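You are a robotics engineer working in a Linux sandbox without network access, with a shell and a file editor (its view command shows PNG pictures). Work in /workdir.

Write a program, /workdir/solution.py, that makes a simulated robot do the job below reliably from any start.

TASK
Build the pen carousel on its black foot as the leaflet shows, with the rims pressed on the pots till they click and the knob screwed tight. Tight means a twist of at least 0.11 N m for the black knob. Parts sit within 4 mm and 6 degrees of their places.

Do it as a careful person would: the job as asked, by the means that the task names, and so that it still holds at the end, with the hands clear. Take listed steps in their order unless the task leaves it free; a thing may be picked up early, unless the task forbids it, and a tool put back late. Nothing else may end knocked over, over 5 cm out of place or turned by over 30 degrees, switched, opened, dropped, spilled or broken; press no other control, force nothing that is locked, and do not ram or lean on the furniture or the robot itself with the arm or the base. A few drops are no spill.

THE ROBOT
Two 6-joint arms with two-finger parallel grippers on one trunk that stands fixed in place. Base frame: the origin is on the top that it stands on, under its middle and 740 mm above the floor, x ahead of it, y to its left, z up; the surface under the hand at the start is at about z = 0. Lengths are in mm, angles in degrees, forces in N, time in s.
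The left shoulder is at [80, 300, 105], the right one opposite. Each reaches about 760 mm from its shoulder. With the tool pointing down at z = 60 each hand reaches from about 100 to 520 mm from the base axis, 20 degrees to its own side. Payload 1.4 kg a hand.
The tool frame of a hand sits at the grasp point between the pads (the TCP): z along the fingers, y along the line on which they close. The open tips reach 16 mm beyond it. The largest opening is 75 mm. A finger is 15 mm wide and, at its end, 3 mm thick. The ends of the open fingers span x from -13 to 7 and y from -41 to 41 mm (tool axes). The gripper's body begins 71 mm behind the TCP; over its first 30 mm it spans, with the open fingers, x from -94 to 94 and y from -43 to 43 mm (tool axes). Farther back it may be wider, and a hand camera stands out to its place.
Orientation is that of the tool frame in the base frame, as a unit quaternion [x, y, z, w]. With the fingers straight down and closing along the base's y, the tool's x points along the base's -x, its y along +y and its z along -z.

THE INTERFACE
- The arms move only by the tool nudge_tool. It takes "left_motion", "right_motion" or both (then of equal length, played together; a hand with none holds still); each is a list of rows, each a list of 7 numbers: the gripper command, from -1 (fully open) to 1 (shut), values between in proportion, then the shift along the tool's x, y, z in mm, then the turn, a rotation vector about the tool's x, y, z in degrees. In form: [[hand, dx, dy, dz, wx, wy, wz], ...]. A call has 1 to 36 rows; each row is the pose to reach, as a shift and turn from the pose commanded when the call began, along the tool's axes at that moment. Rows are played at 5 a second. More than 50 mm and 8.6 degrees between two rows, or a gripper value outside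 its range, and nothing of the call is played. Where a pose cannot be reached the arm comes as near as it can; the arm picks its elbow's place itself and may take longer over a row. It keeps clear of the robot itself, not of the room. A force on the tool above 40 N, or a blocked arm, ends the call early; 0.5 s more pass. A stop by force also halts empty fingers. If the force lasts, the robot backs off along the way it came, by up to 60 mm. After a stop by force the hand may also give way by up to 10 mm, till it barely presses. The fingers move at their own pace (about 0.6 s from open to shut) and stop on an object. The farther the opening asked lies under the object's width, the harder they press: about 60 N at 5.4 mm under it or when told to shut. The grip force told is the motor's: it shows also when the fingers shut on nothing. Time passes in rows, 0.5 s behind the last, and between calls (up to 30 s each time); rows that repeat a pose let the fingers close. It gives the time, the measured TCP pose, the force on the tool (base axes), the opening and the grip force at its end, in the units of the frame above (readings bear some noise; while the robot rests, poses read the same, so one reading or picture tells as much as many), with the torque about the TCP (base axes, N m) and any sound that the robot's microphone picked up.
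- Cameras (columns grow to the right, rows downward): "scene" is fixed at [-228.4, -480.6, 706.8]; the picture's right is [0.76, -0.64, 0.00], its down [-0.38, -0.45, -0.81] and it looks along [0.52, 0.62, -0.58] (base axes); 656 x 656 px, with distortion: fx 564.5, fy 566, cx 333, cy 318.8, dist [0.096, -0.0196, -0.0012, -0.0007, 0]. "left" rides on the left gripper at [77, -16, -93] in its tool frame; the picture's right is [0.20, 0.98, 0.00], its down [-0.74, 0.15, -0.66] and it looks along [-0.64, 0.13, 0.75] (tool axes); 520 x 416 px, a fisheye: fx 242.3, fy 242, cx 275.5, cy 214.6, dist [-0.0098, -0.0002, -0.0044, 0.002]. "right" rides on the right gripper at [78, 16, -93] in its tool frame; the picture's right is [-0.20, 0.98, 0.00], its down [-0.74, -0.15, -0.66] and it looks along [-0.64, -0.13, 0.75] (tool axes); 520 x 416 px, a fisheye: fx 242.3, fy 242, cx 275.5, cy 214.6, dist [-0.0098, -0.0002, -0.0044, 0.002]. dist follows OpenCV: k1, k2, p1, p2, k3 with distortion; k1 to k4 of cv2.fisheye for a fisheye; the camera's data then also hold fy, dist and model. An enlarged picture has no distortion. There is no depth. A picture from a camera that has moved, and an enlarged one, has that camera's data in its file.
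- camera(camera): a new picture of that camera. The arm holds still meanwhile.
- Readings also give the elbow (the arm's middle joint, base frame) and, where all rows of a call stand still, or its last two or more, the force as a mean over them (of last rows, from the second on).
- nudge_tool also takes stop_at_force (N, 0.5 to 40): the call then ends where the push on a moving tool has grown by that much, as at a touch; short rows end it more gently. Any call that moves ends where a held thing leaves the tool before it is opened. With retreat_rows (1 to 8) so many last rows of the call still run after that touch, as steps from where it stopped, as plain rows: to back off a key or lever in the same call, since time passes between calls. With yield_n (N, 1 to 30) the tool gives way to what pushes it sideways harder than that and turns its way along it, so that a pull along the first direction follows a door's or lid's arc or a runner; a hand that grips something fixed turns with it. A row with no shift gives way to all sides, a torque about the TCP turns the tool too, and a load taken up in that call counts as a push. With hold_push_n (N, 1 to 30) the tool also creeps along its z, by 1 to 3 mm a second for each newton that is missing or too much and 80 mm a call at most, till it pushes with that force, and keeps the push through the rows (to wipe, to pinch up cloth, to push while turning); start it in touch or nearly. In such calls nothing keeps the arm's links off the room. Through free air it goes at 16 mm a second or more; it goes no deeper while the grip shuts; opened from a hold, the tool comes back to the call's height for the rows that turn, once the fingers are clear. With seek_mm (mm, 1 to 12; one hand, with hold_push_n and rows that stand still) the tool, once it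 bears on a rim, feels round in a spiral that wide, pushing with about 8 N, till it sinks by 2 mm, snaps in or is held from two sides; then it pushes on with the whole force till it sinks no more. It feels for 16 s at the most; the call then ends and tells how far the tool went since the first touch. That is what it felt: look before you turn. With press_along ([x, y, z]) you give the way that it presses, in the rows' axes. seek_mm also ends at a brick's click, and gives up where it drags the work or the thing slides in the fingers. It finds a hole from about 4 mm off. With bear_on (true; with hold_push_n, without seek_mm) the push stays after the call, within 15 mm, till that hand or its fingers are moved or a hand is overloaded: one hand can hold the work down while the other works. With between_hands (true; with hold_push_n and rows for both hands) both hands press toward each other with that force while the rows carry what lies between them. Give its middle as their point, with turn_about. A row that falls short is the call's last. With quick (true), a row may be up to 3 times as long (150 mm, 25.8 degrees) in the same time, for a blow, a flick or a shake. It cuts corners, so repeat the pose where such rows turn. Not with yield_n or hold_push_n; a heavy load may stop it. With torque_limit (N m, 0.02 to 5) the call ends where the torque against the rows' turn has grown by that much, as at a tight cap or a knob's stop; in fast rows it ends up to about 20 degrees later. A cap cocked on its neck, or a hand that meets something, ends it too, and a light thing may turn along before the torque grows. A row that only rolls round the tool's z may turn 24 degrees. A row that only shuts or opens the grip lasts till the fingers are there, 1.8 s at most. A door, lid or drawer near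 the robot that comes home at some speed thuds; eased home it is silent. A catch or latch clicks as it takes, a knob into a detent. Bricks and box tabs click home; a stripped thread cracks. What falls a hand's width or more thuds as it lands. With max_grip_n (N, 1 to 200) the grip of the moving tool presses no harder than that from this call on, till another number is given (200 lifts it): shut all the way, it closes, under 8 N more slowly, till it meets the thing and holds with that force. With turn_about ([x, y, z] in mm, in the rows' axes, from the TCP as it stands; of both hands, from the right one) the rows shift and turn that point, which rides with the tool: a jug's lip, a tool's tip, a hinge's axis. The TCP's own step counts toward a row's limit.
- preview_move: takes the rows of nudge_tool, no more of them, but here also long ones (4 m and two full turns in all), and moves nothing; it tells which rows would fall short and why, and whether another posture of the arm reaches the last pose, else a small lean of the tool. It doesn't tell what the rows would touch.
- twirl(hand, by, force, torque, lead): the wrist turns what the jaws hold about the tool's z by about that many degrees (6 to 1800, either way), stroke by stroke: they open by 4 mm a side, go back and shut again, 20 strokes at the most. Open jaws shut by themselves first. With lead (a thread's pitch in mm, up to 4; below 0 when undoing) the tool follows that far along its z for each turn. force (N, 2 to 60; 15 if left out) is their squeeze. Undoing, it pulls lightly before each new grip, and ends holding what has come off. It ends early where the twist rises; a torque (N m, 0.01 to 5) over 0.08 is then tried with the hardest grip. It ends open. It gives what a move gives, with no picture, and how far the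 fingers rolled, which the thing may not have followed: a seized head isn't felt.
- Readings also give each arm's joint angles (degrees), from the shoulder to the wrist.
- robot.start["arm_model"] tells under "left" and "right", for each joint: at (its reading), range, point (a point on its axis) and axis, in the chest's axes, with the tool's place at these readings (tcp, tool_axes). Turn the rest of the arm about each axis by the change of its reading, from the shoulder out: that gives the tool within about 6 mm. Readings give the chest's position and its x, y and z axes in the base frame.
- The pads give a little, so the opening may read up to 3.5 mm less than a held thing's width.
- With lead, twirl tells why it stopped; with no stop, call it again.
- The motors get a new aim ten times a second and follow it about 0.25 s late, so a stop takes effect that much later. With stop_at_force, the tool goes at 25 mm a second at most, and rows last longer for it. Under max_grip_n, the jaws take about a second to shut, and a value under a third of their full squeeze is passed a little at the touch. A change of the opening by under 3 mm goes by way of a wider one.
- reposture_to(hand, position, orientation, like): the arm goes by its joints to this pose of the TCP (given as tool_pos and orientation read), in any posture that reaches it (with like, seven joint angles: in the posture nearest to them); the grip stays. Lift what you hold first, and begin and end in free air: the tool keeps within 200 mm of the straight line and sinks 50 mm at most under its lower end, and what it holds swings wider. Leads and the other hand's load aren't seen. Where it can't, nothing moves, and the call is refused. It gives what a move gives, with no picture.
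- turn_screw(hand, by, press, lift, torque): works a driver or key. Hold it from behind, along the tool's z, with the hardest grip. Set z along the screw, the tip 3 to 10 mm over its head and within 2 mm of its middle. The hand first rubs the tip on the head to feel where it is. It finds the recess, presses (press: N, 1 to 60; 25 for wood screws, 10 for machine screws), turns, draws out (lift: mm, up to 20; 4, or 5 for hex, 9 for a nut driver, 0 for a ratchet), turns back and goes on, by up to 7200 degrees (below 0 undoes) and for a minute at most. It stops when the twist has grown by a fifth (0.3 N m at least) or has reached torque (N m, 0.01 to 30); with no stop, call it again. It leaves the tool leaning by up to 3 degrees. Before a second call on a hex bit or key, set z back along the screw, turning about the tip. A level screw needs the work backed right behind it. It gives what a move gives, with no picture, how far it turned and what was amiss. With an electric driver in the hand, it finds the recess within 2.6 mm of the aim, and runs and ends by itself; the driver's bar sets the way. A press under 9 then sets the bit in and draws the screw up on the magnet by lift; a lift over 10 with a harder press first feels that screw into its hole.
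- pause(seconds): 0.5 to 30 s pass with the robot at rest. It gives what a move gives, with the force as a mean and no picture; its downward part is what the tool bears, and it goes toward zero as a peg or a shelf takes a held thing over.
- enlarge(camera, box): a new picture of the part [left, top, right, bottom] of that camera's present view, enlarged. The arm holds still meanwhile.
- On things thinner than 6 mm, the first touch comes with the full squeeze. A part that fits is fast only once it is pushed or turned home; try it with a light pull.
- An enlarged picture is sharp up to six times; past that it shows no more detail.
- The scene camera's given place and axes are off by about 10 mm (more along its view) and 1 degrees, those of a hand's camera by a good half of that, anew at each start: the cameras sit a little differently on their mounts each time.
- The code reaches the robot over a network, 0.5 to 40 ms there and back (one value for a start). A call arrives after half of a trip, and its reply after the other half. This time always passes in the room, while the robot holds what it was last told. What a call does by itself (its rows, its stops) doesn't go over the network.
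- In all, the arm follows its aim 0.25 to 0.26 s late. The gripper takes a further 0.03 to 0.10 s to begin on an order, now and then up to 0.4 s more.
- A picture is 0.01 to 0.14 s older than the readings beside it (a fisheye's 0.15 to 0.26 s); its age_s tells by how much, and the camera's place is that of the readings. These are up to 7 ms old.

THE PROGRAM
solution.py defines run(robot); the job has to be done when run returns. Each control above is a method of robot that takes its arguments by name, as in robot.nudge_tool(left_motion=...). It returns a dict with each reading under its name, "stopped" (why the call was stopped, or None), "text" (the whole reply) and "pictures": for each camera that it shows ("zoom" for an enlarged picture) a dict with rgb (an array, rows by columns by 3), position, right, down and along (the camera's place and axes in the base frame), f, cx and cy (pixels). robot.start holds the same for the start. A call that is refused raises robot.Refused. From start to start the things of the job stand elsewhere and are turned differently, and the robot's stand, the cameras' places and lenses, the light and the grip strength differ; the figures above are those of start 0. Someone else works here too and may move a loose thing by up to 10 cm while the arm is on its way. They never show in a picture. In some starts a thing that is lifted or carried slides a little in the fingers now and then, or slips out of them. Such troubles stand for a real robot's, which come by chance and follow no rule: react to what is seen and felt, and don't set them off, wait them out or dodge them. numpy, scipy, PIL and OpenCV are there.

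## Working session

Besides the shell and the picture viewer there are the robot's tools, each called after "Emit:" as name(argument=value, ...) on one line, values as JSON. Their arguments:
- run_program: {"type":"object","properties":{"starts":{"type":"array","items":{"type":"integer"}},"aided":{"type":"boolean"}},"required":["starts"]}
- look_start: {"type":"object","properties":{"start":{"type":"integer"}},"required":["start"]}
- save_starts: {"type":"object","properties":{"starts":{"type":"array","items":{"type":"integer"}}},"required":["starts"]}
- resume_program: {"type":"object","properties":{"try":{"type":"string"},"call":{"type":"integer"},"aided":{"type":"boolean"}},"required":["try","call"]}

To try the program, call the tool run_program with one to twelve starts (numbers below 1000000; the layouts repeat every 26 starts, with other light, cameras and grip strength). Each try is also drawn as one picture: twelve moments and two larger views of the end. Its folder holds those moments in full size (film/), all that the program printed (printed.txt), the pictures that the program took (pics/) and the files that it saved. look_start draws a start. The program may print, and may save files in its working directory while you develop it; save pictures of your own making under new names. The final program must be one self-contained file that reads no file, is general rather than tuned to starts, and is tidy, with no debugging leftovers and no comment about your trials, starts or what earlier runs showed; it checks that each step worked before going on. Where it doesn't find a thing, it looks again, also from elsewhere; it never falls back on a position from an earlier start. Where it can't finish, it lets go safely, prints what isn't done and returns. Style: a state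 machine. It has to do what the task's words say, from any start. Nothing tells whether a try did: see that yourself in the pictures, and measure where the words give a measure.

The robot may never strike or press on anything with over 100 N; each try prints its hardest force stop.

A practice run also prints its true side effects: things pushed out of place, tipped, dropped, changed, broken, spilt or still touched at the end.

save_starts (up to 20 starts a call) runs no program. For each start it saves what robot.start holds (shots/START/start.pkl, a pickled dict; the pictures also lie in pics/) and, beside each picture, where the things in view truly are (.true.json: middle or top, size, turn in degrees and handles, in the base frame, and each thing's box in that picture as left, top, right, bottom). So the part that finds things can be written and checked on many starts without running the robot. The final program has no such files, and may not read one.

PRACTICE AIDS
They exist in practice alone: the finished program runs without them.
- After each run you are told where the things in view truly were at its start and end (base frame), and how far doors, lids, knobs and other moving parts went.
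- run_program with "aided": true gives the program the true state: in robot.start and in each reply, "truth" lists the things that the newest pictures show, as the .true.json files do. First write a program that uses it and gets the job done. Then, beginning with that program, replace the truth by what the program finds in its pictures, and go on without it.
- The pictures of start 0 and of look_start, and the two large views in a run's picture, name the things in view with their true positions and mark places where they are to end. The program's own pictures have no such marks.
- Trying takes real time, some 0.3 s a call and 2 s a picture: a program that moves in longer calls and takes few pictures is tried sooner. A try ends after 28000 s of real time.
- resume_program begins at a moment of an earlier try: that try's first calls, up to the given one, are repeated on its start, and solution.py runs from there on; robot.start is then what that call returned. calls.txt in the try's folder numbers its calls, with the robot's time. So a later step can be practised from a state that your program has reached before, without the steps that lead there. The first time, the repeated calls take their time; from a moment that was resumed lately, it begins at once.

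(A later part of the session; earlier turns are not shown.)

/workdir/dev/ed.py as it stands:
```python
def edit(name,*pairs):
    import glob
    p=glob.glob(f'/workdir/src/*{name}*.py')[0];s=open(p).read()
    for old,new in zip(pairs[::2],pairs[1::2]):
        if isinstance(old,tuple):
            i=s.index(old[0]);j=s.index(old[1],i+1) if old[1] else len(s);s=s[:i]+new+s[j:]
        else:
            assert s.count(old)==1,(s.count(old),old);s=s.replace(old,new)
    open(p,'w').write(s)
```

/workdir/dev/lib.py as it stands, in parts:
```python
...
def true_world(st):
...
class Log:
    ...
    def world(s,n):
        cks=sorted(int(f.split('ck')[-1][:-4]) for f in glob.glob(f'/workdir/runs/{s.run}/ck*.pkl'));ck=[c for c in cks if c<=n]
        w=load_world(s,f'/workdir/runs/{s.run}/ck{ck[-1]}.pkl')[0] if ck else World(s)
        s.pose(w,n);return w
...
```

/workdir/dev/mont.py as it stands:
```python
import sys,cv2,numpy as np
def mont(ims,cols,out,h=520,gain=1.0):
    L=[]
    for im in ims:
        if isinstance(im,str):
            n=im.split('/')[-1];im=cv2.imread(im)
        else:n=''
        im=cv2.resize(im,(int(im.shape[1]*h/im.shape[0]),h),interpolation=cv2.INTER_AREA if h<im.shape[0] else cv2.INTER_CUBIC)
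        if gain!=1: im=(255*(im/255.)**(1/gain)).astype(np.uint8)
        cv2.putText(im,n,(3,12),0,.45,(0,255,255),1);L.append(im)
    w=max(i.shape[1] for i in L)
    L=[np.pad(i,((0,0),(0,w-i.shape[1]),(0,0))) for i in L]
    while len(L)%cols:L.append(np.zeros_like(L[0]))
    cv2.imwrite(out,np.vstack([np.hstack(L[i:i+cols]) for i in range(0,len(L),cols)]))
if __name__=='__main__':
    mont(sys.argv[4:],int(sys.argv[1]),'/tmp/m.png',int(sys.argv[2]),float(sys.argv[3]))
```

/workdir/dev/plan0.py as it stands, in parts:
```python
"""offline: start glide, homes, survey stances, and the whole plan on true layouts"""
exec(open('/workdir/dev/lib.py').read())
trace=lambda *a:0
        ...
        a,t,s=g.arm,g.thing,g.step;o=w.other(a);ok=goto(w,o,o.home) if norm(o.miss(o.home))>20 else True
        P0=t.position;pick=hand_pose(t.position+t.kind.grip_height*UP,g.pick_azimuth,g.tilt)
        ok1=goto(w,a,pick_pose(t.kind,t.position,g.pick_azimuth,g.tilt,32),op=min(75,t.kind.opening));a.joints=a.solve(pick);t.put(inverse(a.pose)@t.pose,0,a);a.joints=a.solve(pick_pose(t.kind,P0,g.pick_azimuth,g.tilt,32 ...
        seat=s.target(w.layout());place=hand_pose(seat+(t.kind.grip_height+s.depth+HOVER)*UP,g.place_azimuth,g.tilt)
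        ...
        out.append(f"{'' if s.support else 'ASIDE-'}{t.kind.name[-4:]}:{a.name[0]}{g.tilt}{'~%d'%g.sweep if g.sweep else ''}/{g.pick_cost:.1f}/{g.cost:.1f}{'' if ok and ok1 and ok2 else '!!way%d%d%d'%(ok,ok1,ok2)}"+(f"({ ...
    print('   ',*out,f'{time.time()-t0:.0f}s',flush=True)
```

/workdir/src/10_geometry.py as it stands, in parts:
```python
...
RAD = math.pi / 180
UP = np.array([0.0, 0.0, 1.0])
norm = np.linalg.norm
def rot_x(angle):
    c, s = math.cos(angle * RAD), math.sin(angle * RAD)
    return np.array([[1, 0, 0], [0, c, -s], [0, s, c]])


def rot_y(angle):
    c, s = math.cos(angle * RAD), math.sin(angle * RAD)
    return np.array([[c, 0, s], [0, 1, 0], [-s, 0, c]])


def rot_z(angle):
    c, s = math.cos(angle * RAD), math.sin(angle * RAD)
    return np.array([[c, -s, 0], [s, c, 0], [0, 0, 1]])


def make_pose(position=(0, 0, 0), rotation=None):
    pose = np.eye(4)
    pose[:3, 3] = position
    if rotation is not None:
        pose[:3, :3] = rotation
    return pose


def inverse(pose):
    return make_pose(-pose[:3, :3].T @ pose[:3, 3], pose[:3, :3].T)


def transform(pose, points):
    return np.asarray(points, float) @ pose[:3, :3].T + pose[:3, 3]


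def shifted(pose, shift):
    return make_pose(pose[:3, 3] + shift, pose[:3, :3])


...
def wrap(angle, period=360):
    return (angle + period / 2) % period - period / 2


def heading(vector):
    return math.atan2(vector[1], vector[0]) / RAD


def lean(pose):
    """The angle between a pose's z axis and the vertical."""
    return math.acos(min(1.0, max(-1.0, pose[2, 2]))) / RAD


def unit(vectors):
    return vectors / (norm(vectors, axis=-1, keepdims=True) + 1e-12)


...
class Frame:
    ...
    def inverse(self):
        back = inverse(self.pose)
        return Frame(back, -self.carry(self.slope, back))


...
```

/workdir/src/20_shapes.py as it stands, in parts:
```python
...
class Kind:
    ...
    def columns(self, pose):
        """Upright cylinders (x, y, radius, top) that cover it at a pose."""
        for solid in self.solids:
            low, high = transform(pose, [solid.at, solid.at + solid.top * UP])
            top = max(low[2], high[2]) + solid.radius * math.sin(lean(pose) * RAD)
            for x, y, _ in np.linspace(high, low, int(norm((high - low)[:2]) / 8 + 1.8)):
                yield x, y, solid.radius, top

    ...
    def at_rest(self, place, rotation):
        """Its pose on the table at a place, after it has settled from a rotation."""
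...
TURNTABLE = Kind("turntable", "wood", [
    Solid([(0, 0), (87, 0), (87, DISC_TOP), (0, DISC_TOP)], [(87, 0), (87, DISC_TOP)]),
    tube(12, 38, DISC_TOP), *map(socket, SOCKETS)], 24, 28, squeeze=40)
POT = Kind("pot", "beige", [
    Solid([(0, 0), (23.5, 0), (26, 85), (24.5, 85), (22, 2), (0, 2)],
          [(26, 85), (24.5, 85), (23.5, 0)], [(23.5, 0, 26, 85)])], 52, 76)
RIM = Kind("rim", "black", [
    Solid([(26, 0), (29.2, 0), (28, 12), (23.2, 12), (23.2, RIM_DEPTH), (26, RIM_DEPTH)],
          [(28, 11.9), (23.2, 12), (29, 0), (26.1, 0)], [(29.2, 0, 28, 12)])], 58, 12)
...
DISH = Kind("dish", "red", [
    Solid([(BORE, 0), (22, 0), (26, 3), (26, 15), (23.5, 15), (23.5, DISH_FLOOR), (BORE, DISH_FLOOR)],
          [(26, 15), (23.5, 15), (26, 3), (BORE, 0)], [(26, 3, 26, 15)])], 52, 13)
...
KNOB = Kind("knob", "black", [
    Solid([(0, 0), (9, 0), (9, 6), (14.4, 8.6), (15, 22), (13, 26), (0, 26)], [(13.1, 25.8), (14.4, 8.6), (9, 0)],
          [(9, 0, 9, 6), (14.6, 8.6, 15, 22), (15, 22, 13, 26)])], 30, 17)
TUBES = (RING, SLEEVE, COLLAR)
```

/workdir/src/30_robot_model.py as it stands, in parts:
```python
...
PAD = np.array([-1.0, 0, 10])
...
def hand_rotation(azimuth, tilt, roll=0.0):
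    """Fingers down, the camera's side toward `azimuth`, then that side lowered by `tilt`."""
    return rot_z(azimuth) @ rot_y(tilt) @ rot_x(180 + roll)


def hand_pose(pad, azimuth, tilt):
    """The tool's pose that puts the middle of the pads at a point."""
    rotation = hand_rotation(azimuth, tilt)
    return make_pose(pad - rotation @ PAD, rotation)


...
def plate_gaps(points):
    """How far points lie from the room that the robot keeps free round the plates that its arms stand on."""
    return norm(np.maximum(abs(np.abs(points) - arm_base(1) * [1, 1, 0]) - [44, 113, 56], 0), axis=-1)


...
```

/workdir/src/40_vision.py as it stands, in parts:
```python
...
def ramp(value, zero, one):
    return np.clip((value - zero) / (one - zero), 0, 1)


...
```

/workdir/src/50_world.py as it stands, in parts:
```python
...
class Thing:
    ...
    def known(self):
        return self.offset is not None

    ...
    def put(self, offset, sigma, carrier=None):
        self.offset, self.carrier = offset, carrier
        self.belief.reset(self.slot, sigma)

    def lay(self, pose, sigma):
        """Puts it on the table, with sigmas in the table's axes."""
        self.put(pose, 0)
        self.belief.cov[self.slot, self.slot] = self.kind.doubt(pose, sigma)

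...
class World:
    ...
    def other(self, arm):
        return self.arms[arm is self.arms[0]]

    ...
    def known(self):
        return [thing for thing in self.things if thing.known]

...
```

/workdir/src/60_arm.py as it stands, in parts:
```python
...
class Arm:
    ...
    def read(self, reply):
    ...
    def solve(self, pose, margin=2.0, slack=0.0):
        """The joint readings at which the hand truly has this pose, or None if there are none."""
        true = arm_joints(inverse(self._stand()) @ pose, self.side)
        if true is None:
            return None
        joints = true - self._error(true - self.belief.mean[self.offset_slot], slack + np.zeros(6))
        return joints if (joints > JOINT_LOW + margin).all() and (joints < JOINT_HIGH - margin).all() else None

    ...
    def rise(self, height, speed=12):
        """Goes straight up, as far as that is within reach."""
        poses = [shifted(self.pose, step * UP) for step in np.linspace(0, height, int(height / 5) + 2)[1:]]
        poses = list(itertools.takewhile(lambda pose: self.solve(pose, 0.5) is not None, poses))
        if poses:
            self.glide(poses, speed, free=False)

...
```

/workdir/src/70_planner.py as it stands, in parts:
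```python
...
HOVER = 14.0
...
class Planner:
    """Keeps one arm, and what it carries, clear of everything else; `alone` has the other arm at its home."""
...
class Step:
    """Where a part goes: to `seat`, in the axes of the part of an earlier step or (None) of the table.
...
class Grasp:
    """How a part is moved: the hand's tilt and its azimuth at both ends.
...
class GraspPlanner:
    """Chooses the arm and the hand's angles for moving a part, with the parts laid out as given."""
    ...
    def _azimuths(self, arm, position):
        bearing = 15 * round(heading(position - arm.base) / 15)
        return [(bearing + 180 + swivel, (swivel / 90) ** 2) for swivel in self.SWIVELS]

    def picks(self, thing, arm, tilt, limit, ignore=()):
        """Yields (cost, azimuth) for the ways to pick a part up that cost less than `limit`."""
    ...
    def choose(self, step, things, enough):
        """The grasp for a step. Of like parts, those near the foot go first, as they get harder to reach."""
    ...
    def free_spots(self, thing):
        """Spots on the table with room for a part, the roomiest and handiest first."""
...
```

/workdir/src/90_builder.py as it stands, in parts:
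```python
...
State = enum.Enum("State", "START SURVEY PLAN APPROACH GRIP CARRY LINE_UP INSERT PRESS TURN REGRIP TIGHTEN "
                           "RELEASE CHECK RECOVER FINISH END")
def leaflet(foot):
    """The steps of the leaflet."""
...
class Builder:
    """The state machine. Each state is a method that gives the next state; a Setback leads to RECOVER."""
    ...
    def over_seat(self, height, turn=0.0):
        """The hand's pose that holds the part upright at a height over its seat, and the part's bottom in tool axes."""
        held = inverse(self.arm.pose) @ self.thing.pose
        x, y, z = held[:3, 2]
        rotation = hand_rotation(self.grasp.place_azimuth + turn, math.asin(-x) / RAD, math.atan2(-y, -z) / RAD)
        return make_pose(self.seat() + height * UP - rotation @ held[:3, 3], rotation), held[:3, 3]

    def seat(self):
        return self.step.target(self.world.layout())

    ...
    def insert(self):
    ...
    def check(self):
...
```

```bash
cd /workdir && cat > /tmp/e7.py <<'E'
import sys;sys.path.insert(0,'/workdir/dev')
from ed import edit
edit('planner',
('''def pick_pose(''','''class Planner'''),
'''def pick_pose(kind, pose, azimuth, tilt, height=0.0):
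    """The hand's pose at a height over its grip on a part.

    A part far out, or close to an arm's plate, is come at on a slant and taken with the edge of the pads.
    """
    pad = transform(pose, (kind.grip_height if lean(pose) < 135 else kind.height - kind.grip_height) * UP)
    pad[2] = max(pad[2], 11)
    back = rot_z(azimuth)[:, 0]
    way = UP + 0.3 * back * (int(tilt > 42) - int(tilt < 0))
    edge = min(max(tilt - 50, 0), 3) * (1.3 * UP + 0.8 * back) + [4 * (plate_gaps(pad) < 15), 0, 0]
    return hand_pose(pad + edge + height * way, azimuth, tilt)


''',
'''    It is let go `slide` over its seat; the hand can turn the knob by `sweep` to either side.
''','''    It is let go `slide` over its seat; the hand can turn the knob by `sweep` to either side.
    A fallen part is turned on the way, as the hand comes to its `new_tilt`.
''',
'''    step: Step = None

''','''    step: Step = None
    new_tilt: float | None = None

''',
'''    SWIVELS =''','''    TUMBLES = ((45, -45), (45, -38), (-37, 46), (-25, 62), (-15, 70))
    SWIVELS =''',
('''    def picks(''','''    def places('''),
'''    def picks(self, thing, arm, tilt, limit, ignore=(), azimuths=None):
        """Yields (cost, azimuth) for the ways to pick a part up that cost less than `limit`."""
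        kind, pose = thing.kind, self.layout[thing]
        planner = Planner(self.world, arm, kind.opening, self.layout, (thing, *ignore), alone=True)
        failed = [grasp for grasp in self.world.failed_grasps if grasp.thing is thing and grasp.arm is arm]
        for azimuth, cost in self._azimuths(arm, pose[:3, 3]) if azimuths is None else azimuths:
            cost += sum(2 * ramp(abs(wrap(azimuth - grasp.pick_azimuth)) + 2 * abs(tilt - grasp.tilt), 60, 0)
                        for grasp in failed)
            if cost < limit:
                cost += planner.cost(pick_pose(kind, pose, azimuth, tilt, height) for height in (0, 32, 16))
                if cost < limit:
                    yield cost, azimuth

''',
'''                           + [(*arm.base[:2], 110, 0) for arm in self.world.arms]
''','''                           + [(*arm.base[:2], 110, 0) for arm in self.world.arms]
                           + [(*lost.last_seen[:2], 70, 0) for lost in self.world.things
                              if not lost.known and lost.last_seen is not None]
''',
'''    def can_pick(''','''    def _with(self, thing, pose):
        return GraspPlanner(self.world, {**self.layout, thing: pose})

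    def _tumble_picks(self, thing, tilts):
        """The cheapest grasp on a fallen part for each arm and each pair of tilts, so that it turns the right way."""
        pose, grasps = self.layout[thing], []
        for arm, (tilt, new_tilt) in itertools.product(self.world.arms, tilts):
            ends = (0, 180) if thing.kind in TUBES or tilt == new_tilt else (0,) if new_tilt < tilt else (180,)
            azimuths = [(heading(pose[:3, 2]) + end, 0) for end in ends] if lean(pose) < 135 else None
            for cost, azimuth in sorted(self.picks(thing, arm, tilt, math.inf, azimuths=azimuths))[:1]:
                grasps.append(Grasp(cost + (90 - abs(new_tilt - tilt)) / 10, thing, arm, tilt, azimuth, new_tilt=new_tilt))
        return sorted(grasps, key=lambda grasp: grasp.cost)

    def tumble(self, thing):
        """The best way to bring a fallen part a quarter turn nearer to upright, or to lay it where that can be done."""
        best, spots = Grasp(math.inf), self.free_spots(thing)
        for grasp in self._tumble_picks(thing, self.TUMBLES + ((0, 0), (30, 30))):
            held = hand_rotation(grasp.pick_azimuth, grasp.tilt).T @ self.layout[thing][:3, :3]
            planner = Planner(self.world, grasp.arm, thing.kind.opening, self.layout, (thing,), alone=True)
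            places = []
            for spot in spots if grasp.cost < best.cost else ():
                for azimuth, cost in self._azimuths(grasp.arm, spot):
                    pose = thing.kind.at_rest(spot, hand_rotation(azimuth, grasp.new_tilt) @ held)
                    cost += planner.cost(pick_pose(thing.kind, pose, azimuth, grasp.new_tilt, height) for height in (0, 40))
                    places.append((grasp.cost + cost, azimuth, spot, pose))
            for cost, azimuth, spot, pose in sorted(places, key=lambda place: place[0])[:20]:
                if cost < best.cost and lean(pose) > 45:
                    further = self._with(thing, pose)._tumble_picks(thing, self.TUMBLES)
                    cost += further[0].cost + 5 if further else math.inf
                if cost < best.cost:
                    best = replace(grasp, cost=cost, place_azimuth=azimuth, step=Step(thing.kind, None, spot, 0))
        return best

    def can_pick(''',
'''    current = next(step for step in steps if not step.done)
    for step''','''    current = next(step for step in steps if not step.done)
    for thing, pose in now.layout.items():
        grasp = now.tumble(thing) if lean(pose) > 45 else Grasp(math.inf)
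        if grasp.cost < math.inf:
            return grasp
    for step''',
'''    loose = [thing for thing in layout if not thing.built_in]
''','''    loose = world.standing()
''',
'''            movers = [other for other in now.layout if not other.built_in and other.kind not in (TURNTABLE, current.kind)
''','''            movers = [other for other in world.standing() if other.kind not in (TURNTABLE, current.kind)
''',
'''    things = [thing for thing in now.layout if thing.kind is current.kind and not thing.built_in]
    grasp = now.choose(current, things, enough=0)
''','''    grasp = now.choose(current, [thing for thing in world.standing() if thing.kind is current.kind], enough=0)
''',
'''        return min(grasps, key=lambda grasp: grasp.cost)
''','''        return min(grasps, key=lambda grasp: grasp.cost, default=Grasp(math.inf))
''')
edit('geometry','from dataclasses import dataclass','from dataclasses import dataclass, replace')
edit('world','''    def layout(self):''','''    def standing(self):
        """The loose parts that stand upright."""
        return [thing for thing in self.known() if not thing.built_in and not thing.held and lean(thing.pose) < 45]

    def layout(self):''')
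edit('60_arm','return -5 < self.opening','return -9 < self.opening')
edit('builder',
'pick_pose(self.thing.kind, self.thing.position, self.grasp.pick_azimuth, self.grasp.tilt, height)',
'''pick_pose(self.thing.kind, pose, azimuth, self.grasp.tilt, height)''',
'''raised by a height."""
''','''raised by a height."""
        pose, azimuth = self.thing.pose, self.grasp.pick_azimuth
        if 45 < lean(pose) < 135:
            azimuth += wrap(heading(pose[:3, 2]) - azimuth, 180)
''',
('''    def over_seat(''','''    def seat('''),
'''    def over_seat(self, height, turn=0.0):
        """The hand's pose that holds the part at a height over its seat, and the part's bottom in tool axes."""
        held, kind = inverse(self.arm.pose) @ self.thing.pose, self.thing.kind
        if self.grasp.new_tilt is None:
            (x, y, z), bottom = held[:3, 2:].T
            rotation = hand_rotation(self.grasp.place_azimuth + turn, math.asin(-x) / RAD, math.atan2(-y, -z) / RAD)
        else:
            rotation = hand_rotation(self.grasp.place_azimuth, self.grasp.new_tilt)
            middle = transform(held, kind.middle)
            bottom = middle + rotation[2] * ((transform(held, kind.skin) - middle) @ rotation[2]).min()
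        return make_pose(self.seat() + height * UP - rotation @ bottom, rotation), bottom

''',
'''        held = inverse(arm.pose) @ thing.pose
        held[1, 3] -= transform(held, kind.grip_height * UP)[1]
        thing.put(held, [0.5, 0.5, 0.5, 0.7, 0.7, 0], arm)
''','''        held = inverse(arm.pose) @ thing.pose
        axis = held[:3, 2]
        gripped = held[:3, 3] + axis * ((PAD - held[:3, 3]) @ axis)
        squared = Rotation.from_rotvec(np.cross(axis, unit(axis * [1, 0, 1]))).as_matrix()
        thing.put(make_pose(gripped * [1, 0, 1], squared) @ shifted(held, -gripped), [0.5, 0.5, 0.5, 1, 1, 0], arm)
''',
'self.origin = thing.position * [1, 1, 0]','self.origin = thing.middle * [1, 1, 0]',
'pick_pose(KNOB, knob.position, azimuth, self','pick_pose(KNOB, knob.pose, azimuth, self',
'pick_pose(KNOB, knob.position, azimuths[-1]','pick_pose(KNOB, knob.pose, azimuths[-1]',
'''            thing.put(make_pose(pose[:3, 3] * [1, 1, 0], rot_z(heading(pose[:3, 0]))), [2, 2, 0.2, 0.15, 0.15, 4 * turns])
        top = max(step.depth + 12, thing.kind.height - thing.kind.grip_height + 24)
        arm.rise(max(self.seat()[2] + top - pose[2, 3], 28), 16)
''','''            pose = thing.kind.at_rest(transform(pose, thing.kind.middle), pose[:3, :3])
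            thing.lay(pose, [3, 3, 0.2, 0.15, 0.15, 4] if lean(pose) < 45 else [8, 8, 1.5, 3, 3, 6])
        top = max(step.depth + 12, thing.kind.height - thing.kind.grip_height + 24)
        arm.rise(max(self.seat()[2] + top - pose[2, 3], 28 + thing.kind.radius * (lean(pose) > 45)), 16)
''',
'''self.grasp.pick_azimuth
            return State.CARRY''','''self.grasp.pick_azimuth
                self.grasp.new_tilt = self.grasp.new_tilt and self.grasp.tilt
            return State.CARRY''',
'''        self.set_aside += not thing.built_in
''','''        self.set_aside += not thing.built_in
''',
'''return self.setbacks >= 10''','''return self.setbacks >= 10 or self.set_aside >= 20''',
'''may_clear=self.set_aside < 8''','''may_clear=self.set_aside < 10''',
'''grasp.slide, round(grasp.pick_cost''','''grasp.slide, grasp.new_tilt, round(grasp.pick_cost''')
E
python3 /tmp/e7.py && sed -i 's/pick_pose(t.kind,t.position,/pick_pose(t.kind,t.pose,/; s/P0=t.position;/P0=t.pose;/' dev/plan0.py && cat > dev/tumble0.py <<'E'
"""offline: plan the righting of randomly fallen parts"""
exec(open('/workdir/dev/lib.py').read())
trace=lambda *a:0
def goto(w,a,pose,load=None,op=75):
    legs=Planner(w,a,op,w.layout(),load=load).way(pose);a.joints=a.solve(pose,-20);return legs is not None
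rng=np.random.default_rng(int(sys.argv[1]))
for it in range(int(sys.argv[2])):
    st=int(rng.integers(13));w=true_world(st);steps=leaflet(w.foot);w.foot.built_in=True;k=int(rng.choice([0,2,3,4,5,7,8,8,8,9,10,11]))
    for s in steps[:k]:
        s.thing=t=[t for t in w.standing() if t.kind is s.kind][0];t.put(make_pose(s.seat),0,s.support);t.built_in=s.done=True
    t=[t for t in w.standing() if t.kind is steps[k].kind][0];K=t.kind
    R=rot_x(180) if K in(RIM,DISH) or(K in(POT,KNOB) and rng.random()<.2) else rot_z(rng.uniform(0,360))@rot_y(90)
    C=np.array([c for o,p in w.layout().items() if o is not t for c in o.kind.columns(p)]+[(0,0,60,0),(60,300,80,0)])
    while True:
        u=rng.random();p=K.at_rest(t.position*u+(1-u)*w.foot.position+rng.normal(0,40,3),R)
        if min((norm(C[:,:2]-c[:2],axis=1)-C[:,2]-c[2]).min() for c in K.columns(p))>0:break
    t.put(p,0);out=[f'{st} {K.name} {t.middle[:2].astype(int)} lean {lean(p):.0f} room {min((norm(C[:,:2]-c[:2],axis=1)-C[:,2]-c[2]).min() for c in K.columns(p)):.0f}:'];t0=time.time()
    for n in range(4):
        if lean(t.pose)<45:break
        for a in w.arms:a.joints=a.solve(a.home)
        g=GraspPlanner(w,w.layout()).tumble(t)
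        if g.cost==math.inf:out.append('!!none');break
        a=g.arm;P0=t.pose;ok1=goto(w,a,pick_pose(K,P0,g.pick_azimuth,g.tilt,32),op=min(75,K.opening));a.joints=a.solve(pick_pose(K,P0,g.pick_azimuth,g.tilt));t.put(inverse(a.pose)@P0,0,a);a.joints=a.solve(pick_pose(K,P0,g.pick_azimuth,g.tilt,32))
        b=Builder.__new__(Builder);b.world,b.arm,b.thing,b.grasp,b.step=w,a,t,g,g.step
        ok2=goto(w,a,b.over_seat(HOVER)[0],t,K.width);P=b.over_seat(1)[0];gap=Planner(w,a,K.opening,w.layout()).check(P)[0];a.joints=a.solve(P,-20);t.put(K.at_rest(t.middle,t.pose[:3,:3]),0)
        out.append(f"{a.name[0]}{g.tilt}>{g.new_tilt}/{g.cost:.1f} gap{gap:.0f}{'' if ok1 and ok2 else '!!way%d%d'%(ok1,ok2)}")
    print(*out,f'{time.time()-t0:.0f}s',flush=True)
E
python3 dev/tumble0.py 1 14 > /tmp/a.txt 2>&1 & python3 dev/tumble0.py 2 14; wait; cat /tmp/a.txt
```

```text
10 pot [384 251] lean 90 room 20: l-15>70/3.7 gap14 1s
7 sleeve [427 171] lean 90 room 11: !!none 0s
6 blue ring [220 144] lean 90 room 2: !!none 0s
10 sleeve [654 321] lean 90 room 20: !!none 0s
1 sleeve [401  79] lean 90 room 12: l-37>46/6.9 gap49!!way10 2s
2 rim [188  -9] lean 180 room 45: r45>-38/10.2 gap27 r45>-38/4.4 gap17 16s
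8 pot [487 -99] lean 90 room 8: r0>0/15.9 gap24 l-25>62/2.2 gap28!!way10 3s
6 sleeve [208 292] lean 90 room 52: l-37>46/6.0 gap22 1s
4 sleeve [547 430] lean 90 room 42: l45>-45/4.6 gap-7 4s
10 sleeve [637 318] lean 90 room 8: !!none 0s
8 pot [ 547 -143] lean 90 room 64: !!none 0s
1 rim [407  31] lean 180 room 23: r45>-38/11.0 gap15 r0>0/14.6 gap52 r45>-38/4.3 gap17 11s
0 blue ring [428 220] lean 90 room 10: l-37>46/8.7 gap9 5s
0 rim [192  65] lean 180 room 41: l-37>46/9.7 gap15 r45>-38/4.7 gap15 24s
6 sleeve [210 270] lean 90 room 32: !!none 0s
11 dish [359 324] lean 180 room 7: l0>0/19.1 gap50 l-37>46/9.9 gap22 r-37>46/4.8 gap11 23s
5 blue ring [157 110] lean 90 room 15: r0>0/16.5 gap28 l-37>46/7.2 gap-3 5s
10 sleeve [662 302] lean 90 room 52: !!none 0s
10 dish [541 169] lean 180 room 19: l45>-38/11.0 gap29 l45>-38/4.6 gap17 6s
2 rim [232 -44] lean 180 room 19: r45>-38/10.2 gap27 r45>-38/4.4 gap17 20s
1 pot [460  -1] lean 180 room 77: r45>-38/8.9 gap-8!!way10 r-25>62/2.9 gap22 5s
3 rim [284  97] lean 180 room 8: l-37>46/9.9 gap25 r-37>46/4.7 gap11 10s
2 pot [431 -44] lean 90 room 41: l-25>62/0.3 gap33!!way01 2s
9 sleeve [407 185] lean 90 room 16: !!none 0s
10 pot [396 460] lean 90 room 66: !!none 0s
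6 pot [446  53] lean 90 room 5: l30>30/16.4 gap25 r-25>62/0.3 gap24 6s
12 pot [336 211] lean 90 room 28: l-25>62/0.5 gap25 1s
1 pot [167  32] lean 90 room 3: l30>30/14.3 gap32 r-25>62/0.3 gap23 6s
```

```bash
cd /workdir && wc -l src/*.py && cat src/10_geometry.py src/20_shapes.py
```

```text
   166 src/10_geometry.py
   198 src/20_shapes.py
   173 src/30_robot_model.py
   232 src/40_vision.py
   347 src/50_world.py
   296 src/60_arm.py
   384 src/70_planner.py
   131 src/80_scout.py
   406 src/90_builder.py
  2333 total
"""Builds the pen carousel on its foot, in the order of the leaflet.

Every part is a solid of revolution. Its outline is fitted to the pictures, and one Kalman filter
turns these fits into the poses of the parts and the errors of the arms and cameras. A state
machine (Builder) fetches each part, lines it up by eye, sets it in place and checks the result.
Lengths are in mm and angles in degrees; poses are 4 x 4 matrices.
"""
import enum
import functools
import itertools
import math
from dataclasses import dataclass, replace

import cv2
import numpy as np
from scipy.sparse.csgraph import dijkstra
from scipy.spatial import ConvexHull
from scipy.spatial.distance import cdist
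from scipy.spatial.transform import Rotation

# ---------------------------------------------------------------------------------------------
# Poses
# ---------------------------------------------------------------------------------------------

RAD = math.pi / 180
UP = np.array([0.0, 0.0, 1.0])
norm = np.linalg.norm


def rot_x(angle):
    c, s = math.cos(angle * RAD), math.sin(angle * RAD)
    return np.array([[1, 0, 0], [0, c, -s], [0, s, c]])


def rot_y(angle):
    c, s = math.cos(angle * RAD), math.sin(angle * RAD)
    return np.array([[c, 0, s], [0, 1, 0], [-s, 0, c]])


def rot_z(angle):
    c, s = math.cos(angle * RAD), math.sin(angle * RAD)
    return np.array([[c, -s, 0], [s, c, 0], [0, 0, 1]])


def make_pose(position=(0, 0, 0), rotation=None):
    pose = np.eye(4)
    pose[:3, 3] = position
    if rotation is not None:
        pose[:3, :3] = rotation
    return pose


def inverse(pose):
    return make_pose(-pose[:3, :3].T @ pose[:3, 3], pose[:3, :3].T)


def transform(pose, points):
    return np.asarray(points, float) @ pose[:3, :3].T + pose[:3, 3]


def shifted(pose, shift):
    return make_pose(pose[:3, 3] + shift, pose[:3, :3])


def twist_pose(twist):
    """The pose of a twist: a shift and a rotation vector."""
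    return make_pose(twist[:3], cv2.Rodrigues(twist[3:] * RAD)[0])


def pose_twist(pose):
    return np.r_[pose[:3, 3], Rotation.from_matrix(pose[:3, :3]).as_rotvec(degrees=True)]


def wrap(angle, period=360):
    return (angle + period / 2) % period - period / 2


def heading(vector):
    return math.atan2(vector[1], vector[0]) / RAD


def lean(pose):
    """The angle between a pose's z axis and the vertical."""
    return math.acos(min(1.0, max(-1.0, pose[2, 2]))) / RAD


def unit(vectors):
    return vectors / (norm(vectors, axis=-1, keepdims=True) + 1e-12)


# ---------------------------------------------------------------------------------------------
# The Kalman filter
# ---------------------------------------------------------------------------------------------

class Frame:
    """A pose, and how it moves (as a twist in its own axes) with the filter's unknowns."""

    def __init__(self, pose, slope=None):
        self.pose = pose
        self.slope = np.zeros((6, Belief.SIZE)) if slope is None else slope

    @staticmethod
    def carry(slope, pose):
        back, (x, y, z) = pose[:3, :3].T, pose[:3, 3] * RAD
        lever = np.array([[0, z, -y], [-z, 0, x], [y, -x, 0]])
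        return np.vstack([back @ (slope[:3] + lever @ slope[3:]), back @ slope[3:]])

    @staticmethod
    def doubt(sigma, pose):
        """The covariance of a frame's twist, from sigmas that hold in axes in which it has this pose."""
        root = Frame.carry(np.eye(6) * sigma, pose)
        return root @ root.T

    def __matmul__(self, other):
        return Frame(self.pose @ other.pose, self.carry(self.slope, other.pose) + other.slope)

    def inverse(self):
        back = inverse(self.pose)
        return Frame(back, -self.carry(self.slope, back))


class Belief:
    """Mean and covariance of all unknowns, handed out in slots of six."""

    SIZE = 174

    def __init__(self):
        self.mean = np.zeros(self.SIZE)
        self.cov = np.zeros((self.SIZE, self.SIZE))
        self.used = 0

    def slot(self, sigma=0.0, mean=0.0):
        slot = slice(self.used, self.used + 6)
        self.used += 6
        self.reset(slot, sigma)
        self.mean[slot] = mean
        return slot

    def reset(self, slot, sigma, keep=0.0):
        """Forgets a slot, all but the share `keep`."""
        self.mean[slot] *= keep
        self.cov[slot] *= keep
        self.cov[:, slot] *= keep
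        self.loosen(slot, np.multiply(sigma, math.sqrt(1 - keep ** 2)))

    def loosen(self, slot, sigma, pose=np.eye(4)):
        self.cov[slot, slot] += Frame.doubt(sigma, pose)

    def frame(self, slot):
        frame = Frame(twist_pose(self.mean[slot]))
        frame.slope[:, slot] = np.eye(6)
        frame.slope[:3, slot.start:slot.start + 3] = frame.pose[:3, :3].T
        return frame

    def spread(self, frame):
        return frame.slope @ self.cov @ frame.slope.T

    def update(self, frame, information, pull):
        """Takes in a measurement of a frame's twist, given in information form."""
        cross = self.cov @ frame.slope.T
        gain = cross @ np.linalg.inv(np.eye(6) + information @ frame.slope @ cross)
        self.mean += gain @ pull
        self.cov -= gain @ information @ cross.T
        self.cov = (self.cov + self.cov.T) / 2


# ---------------------------------------------------------------------------------------------
# The shapes of the parts
# ---------------------------------------------------------------------------------------------

class Solid:
    """A solid of revolution about a vertical axis through `at`.

    profile: its section as (radius, height) corners; circles: the sharp edges (radius, height);
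    walls: the faces that show as straight outlines (radius, height, radius, height).
    """

    CELLS = 4

    def __init__(self, profile, circles, walls=(), at=(0, 0), coloured=True):
        self.profile = np.array(profile, float)
        self.circles, self.walls, self.coloured = circles, walls, coloured
        self.at = np.array([*at, 0.0])
        self.radius, self.top = self.profile.max(0)
        middle = int(self.radius * self.CELLS) + 12
        grid = np.zeros((int(self.top * self.CELLS) + 12, 2 * middle), np.uint8)
        for side in (1, -1):
            corners = self.profile * [side * self.CELLS, self.CELLS] + [middle, 4]
            cv2.fillPoly(grid, [np.round(corners * 16).astype(np.int32)], 1, shift=4)
        self.inside = cv2.erode(grid, np.ones((3, 3), np.uint8))[:, middle:] > 0

    def hides(self, points, eye):
        """Which of the points it hides from the eye."""
        start = points - self.at
        length = norm(eye - points, axis=1)
        ray = (eye - points) / length[:, None]
        a = (ray[:, :2] ** 2).sum(1) + 1e-9
        b = (start[:, :2] * ray[:, :2]).sum(1)
        root = np.sqrt(np.maximum(b * b - a * ((start[:, :2] ** 2).sum(1) - self.radius ** 2), 0))
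        ends = (np.array([[0], [self.top]]) - start[:, 2]) / (ray[:, 2] + 1e-12)
        enter = np.maximum(np.maximum((-b - root) / a, ends.min(0)), 1.0)
        leave = np.minimum(np.minimum((-b + root) / a, ends.max(0)), length)
        hidden = leave > enter
        if hidden.any():
            steps = np.linspace(enter[hidden], leave[hidden], 48, axis=1)
            way = (start[hidden, None] + steps[..., None] * ray[hidden, None]) * self.CELLS
            rows = np.round(way[..., 2] + 4).astype(int)
            columns = np.round(np.hypot(way[..., 0], way[..., 1])).astype(int)
            hidden[hidden] = self.inside[rows, columns].any(1)
        return hidden

    def curves(self, eye, spacing):
        """Points and tangents of each circle and of each wall's two outlines."""
        for radius, height in self.circles:
            count = int(np.clip(2 * math.pi * radius / spacing, 10, 100))
            angle = np.linspace(0, 2 * math.pi, count, endpoint=False)
            c, s, zero = np.cos(angle), np.sin(angle), np.zeros(count)
            yield self.at + np.stack([radius * c, radius * s, height + zero], 1), np.stack([-s, c, zero], 1)
        eye = eye - self.at
        distance = math.hypot(eye[0], eye[1]) + 1e-9
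        for r0, z0, r1, z1 in self.walls:
            flare = (r1 - r0) / (z1 - z0)
            cosine = (r0 + flare * (eye[2] - z0)) / distance
            count = int(np.clip((z1 - z0) * distance / norm(eye - z1 * UP) / spacing, 1, 50))
            rise = (z1 - z0) * (np.arange(count if abs(cosine) < 1 else 0) + 0.5)[:, None] / count
            points, tangents = [], []
            for side in (1, -1):
                out = rot_z(heading(eye) + side * math.acos(min(1, max(-1, cosine))) / RAD)[:, 0]
                points.append(self.at + r0 * out + z0 * UP + rise * (UP + flare * out))
                tangents.append(np.ones_like(rise) * (UP + flare * out))
            yield np.vstack(points), np.vstack(tangents)

    def skin(self, spacing):
        """Points spread evenly over its surface, each followed by its normal."""
        rows = []
        for a, b in zip(self.profile, np.roll(self.profile, -1, 0)):
            index = np.arange(round(math.pi * (a[0] + b[0]) * norm(b - a) / spacing ** 2))[:, None]
            corner, along = a + (0.15 + 0.7 * (index + 0.5) / max(len(index), 1)) * (b - a), unit(b - a)
            out = np.hstack([np.cos(2.4 * index), np.sin(2.4 * index), 0 * index])
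            rows.append(np.hstack([self.at + corner[:, :1] * out + corner[:, 1:] * UP, along[1] * out - along[0] * UP]))
        return np.vstack(rows)


@dataclass
class Outline:
    """Points on a thing's visible edges, in its own axes, with the curve that each belongs to."""

    points: np.ndarray
    tangents: np.ndarray
    outward: np.ndarray
    curve: np.ndarray

    def only(self, chosen):
        return Outline(self.points[chosen], self.tangents[chosen], self.outward[chosen], self.curve[chosen])


class Kind:
    """A kind of part. It is gripped `grip_height` over its bottom, where it is `width` wide."""

    def __init__(self, name, colour, solids, width=0.0, grip_height=0.0, squeeze=15):
        self.name, self.colour, self.solids = name, colour, solids
        self.width, self.grip_height, self.squeeze = width, grip_height, squeeze
        self.radius, self.opening = solids[0].radius, width + 16
        self.height = max(solid.top for solid in solids)
        self.middle = solids[0].top / 2 * UP
        spacing = math.sqrt(self.radius * (self.radius + solids[0].top)) / 5
        self.skin, self.normals = np.hsplit(np.vstack([solid.skin(spacing) for solid in solids if solid.coloured]), 2)

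    def hides(self, points, eye):
        return np.any([solid.hides(points, eye) for solid in self.solids], 0)

    def columns(self, pose):
        """Upright cylinders (x, y, radius, top) that cover it at a pose."""
        for solid in self.solids:
            low, high = transform(pose, [solid.at, solid.at + solid.top * UP])
            top = max(low[2], high[2]) + solid.radius * math.sin(lean(pose) * RAD)
            for x, y, _ in np.linspace(high, low, int(norm((high - low)[:2]) / 8 + 1.8)):
                yield x, y, solid.radius, top

    def attitudes(self, fallen):
        """Rotations from which to search for it: upright, and if it has fallen also upside down and lying."""
        if self is TURNTABLE:
            return [np.eye(3), rot_z(60)]
        if not fallen or self is FOOT:
            return [np.eye(3)]
        lying = [rot_z(yaw) @ rot_y(90) for yaw in range(0, 180 if self in TUBES else 360, 45)]
        return [np.eye(3)] + [rot_x(180)] * (self not in TUBES) + lying

    def at_rest(self, place, rotation):
        """Its pose on the table at a place, after it has settled from a rotation."""
        axis = rotation[:, 2]
        if abs(axis[2]) < 0.7:
            rotation, height = rot_z(heading(axis)) @ rot_y(90), self.radius
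        else:
            rotation, height = rot_z(heading(rotation[:, 0])), self.middle[2]
            rotation = rotation @ rot_x(180 * (axis[2] < 0 and self not in TUBES))
        return make_pose([*place[:2], height] - rotation @ self.middle, rotation)

    def doubt(self, pose, sigma):
        """The covariance of its twist, from sigmas in the table's axes; spin about its own axis doesn't count."""
        counts = np.r_[np.ones(5), self is TURNTABLE]
        return Frame.doubt(sigma, shifted(pose, -transform(pose, self.middle))) * np.outer(counts, counts)

    def facing(self, eye):
        """The points of its surface that face the eye squarely enough to show their colour."""
        points = self.skin[(unit(eye - self.skin) * self.normals).sum(1) > 0.5]
        return points[~self.hides(points, eye)]

    def outline(self, eye, spacing):
        curves = [(points, tangents, unit((points - solid.at) * [1, 1, 0]))
                  for solid in self.solids for points, tangents in solid.curves(eye, spacing)]
        number = np.repeat(np.arange(len(curves)), [len(curve[0]) for curve in curves])
        outline = Outline(*(np.vstack(column) for column in zip(*curves)), number)
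        return outline.only(~self.hides(outline.points, eye))


BORE = 5.35
POST_TOP = 168.0
FOOT_TOP = 16.0
DISC_TOP = 6.0
SOCKET_TOP = 18.0
DISH_FLOOR = 4.0
KNOB_SEAT = 159.5
RIM_DEPTH = 8.0
SOCKETS = [rot_z(angle) @ [55.0, 0, 0] for angle in (90, 210, 330)]


def tube(radius, height, base=0.0):
    return Solid([(BORE, 0), (radius, 0), (radius, height), (BORE + 1.2, height), (BORE, height - 1.2)],
                 [(radius - 0.1, height - 0.2), (radius - 0.1, base + 0.2), (BORE, height - 1.2)],
                 [(radius, base, radius, height)])


def socket(at):
    return Solid([(25.5, 0), (29, 0), (29, SOCKET_TOP), (25.5, SOCKET_TOP)],
                 [(29, SOCKET_TOP), (25.5, SOCKET_TOP), (29, DISC_TOP)], [(29, DISC_TOP, 29, SOCKET_TOP)], at[:2])


FOOT = Kind("foot", "black", [
    Solid([(0, 0), (60, 0), (60, 14), (58, 15.4), (0, 15.4)], [(60, 0), (59.2, 15.5)], [(60, 0, 60, 13)]),
    Solid([(0, 0), (5, 0), (5, 157), (3, 159), (3, POST_TOP), (0, POST_TOP)], [],
          [(5, 30, 5, 157), (3, 159, 3, 167)], coloured=False)])
POST_BLUR = Kind("post and its surroundings", "silver", [Solid([(0, 70), (7, 70), (7, 170), (0, 170)], [])])
RING = Kind("blue ring", "blue", [tube(17, 12)], 34, 12)
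TURNTABLE = Kind("turntable", "wood", [
    Solid([(0, 0), (87, 0), (87, DISC_TOP), (0, DISC_TOP)], [(87, 0), (87, DISC_TOP)]),
    tube(12, 38, DISC_TOP), *map(socket, SOCKETS)], 24, 28, squeeze=40)
POT = Kind("pot", "beige", [
    Solid([(0, 0), (23.5, 0), (26, 85), (24.5, 85), (22, 2), (0, 2)],
          [(26, 85), (24.5, 85), (23.5, 0)], [(23.5, 0, 26, 85)])], 52, 76)
RIM = Kind("rim", "black", [
    Solid([(26, 0), (29.2, 0), (28, 12), (23.2, 12), (23.2, RIM_DEPTH), (26, RIM_DEPTH)],
          [(28, 11.9), (23.2, 12), (29, 0), (26.1, 0)], [(29.2, 0, 28, 12)])], 58, 12)
SLEEVE = Kind("sleeve", "silver", [tube(10.5, 62)], 21, 56)
DISH = Kind("dish", "red", [
    Solid([(BORE, 0), (22, 0), (26, 3), (26, 15), (23.5, 15), (23.5, DISH_FLOOR), (BORE, DISH_FLOOR)],
          [(26, 15), (23.5, 15), (26, 3), (BORE, 0)], [(26, 3, 26, 15)])], 52, 13)
COLLAR = Kind("collar", "brass", [tube(9.5, 26)], 19, 21)
KNOB = Kind("knob", "black", [
    Solid([(0, 0), (9, 0), (9, 6), (14.4, 8.6), (15, 22), (13, 26), (0, 26)], [(13.1, 25.8), (14.4, 8.6), (9, 0)],
          [(9, 0, 9, 6), (14.6, 8.6, 15, 22), (15, 22, 13, 26)])], 30, 17)
TUBES = (RING, SLEEVE, COLLAR)
```

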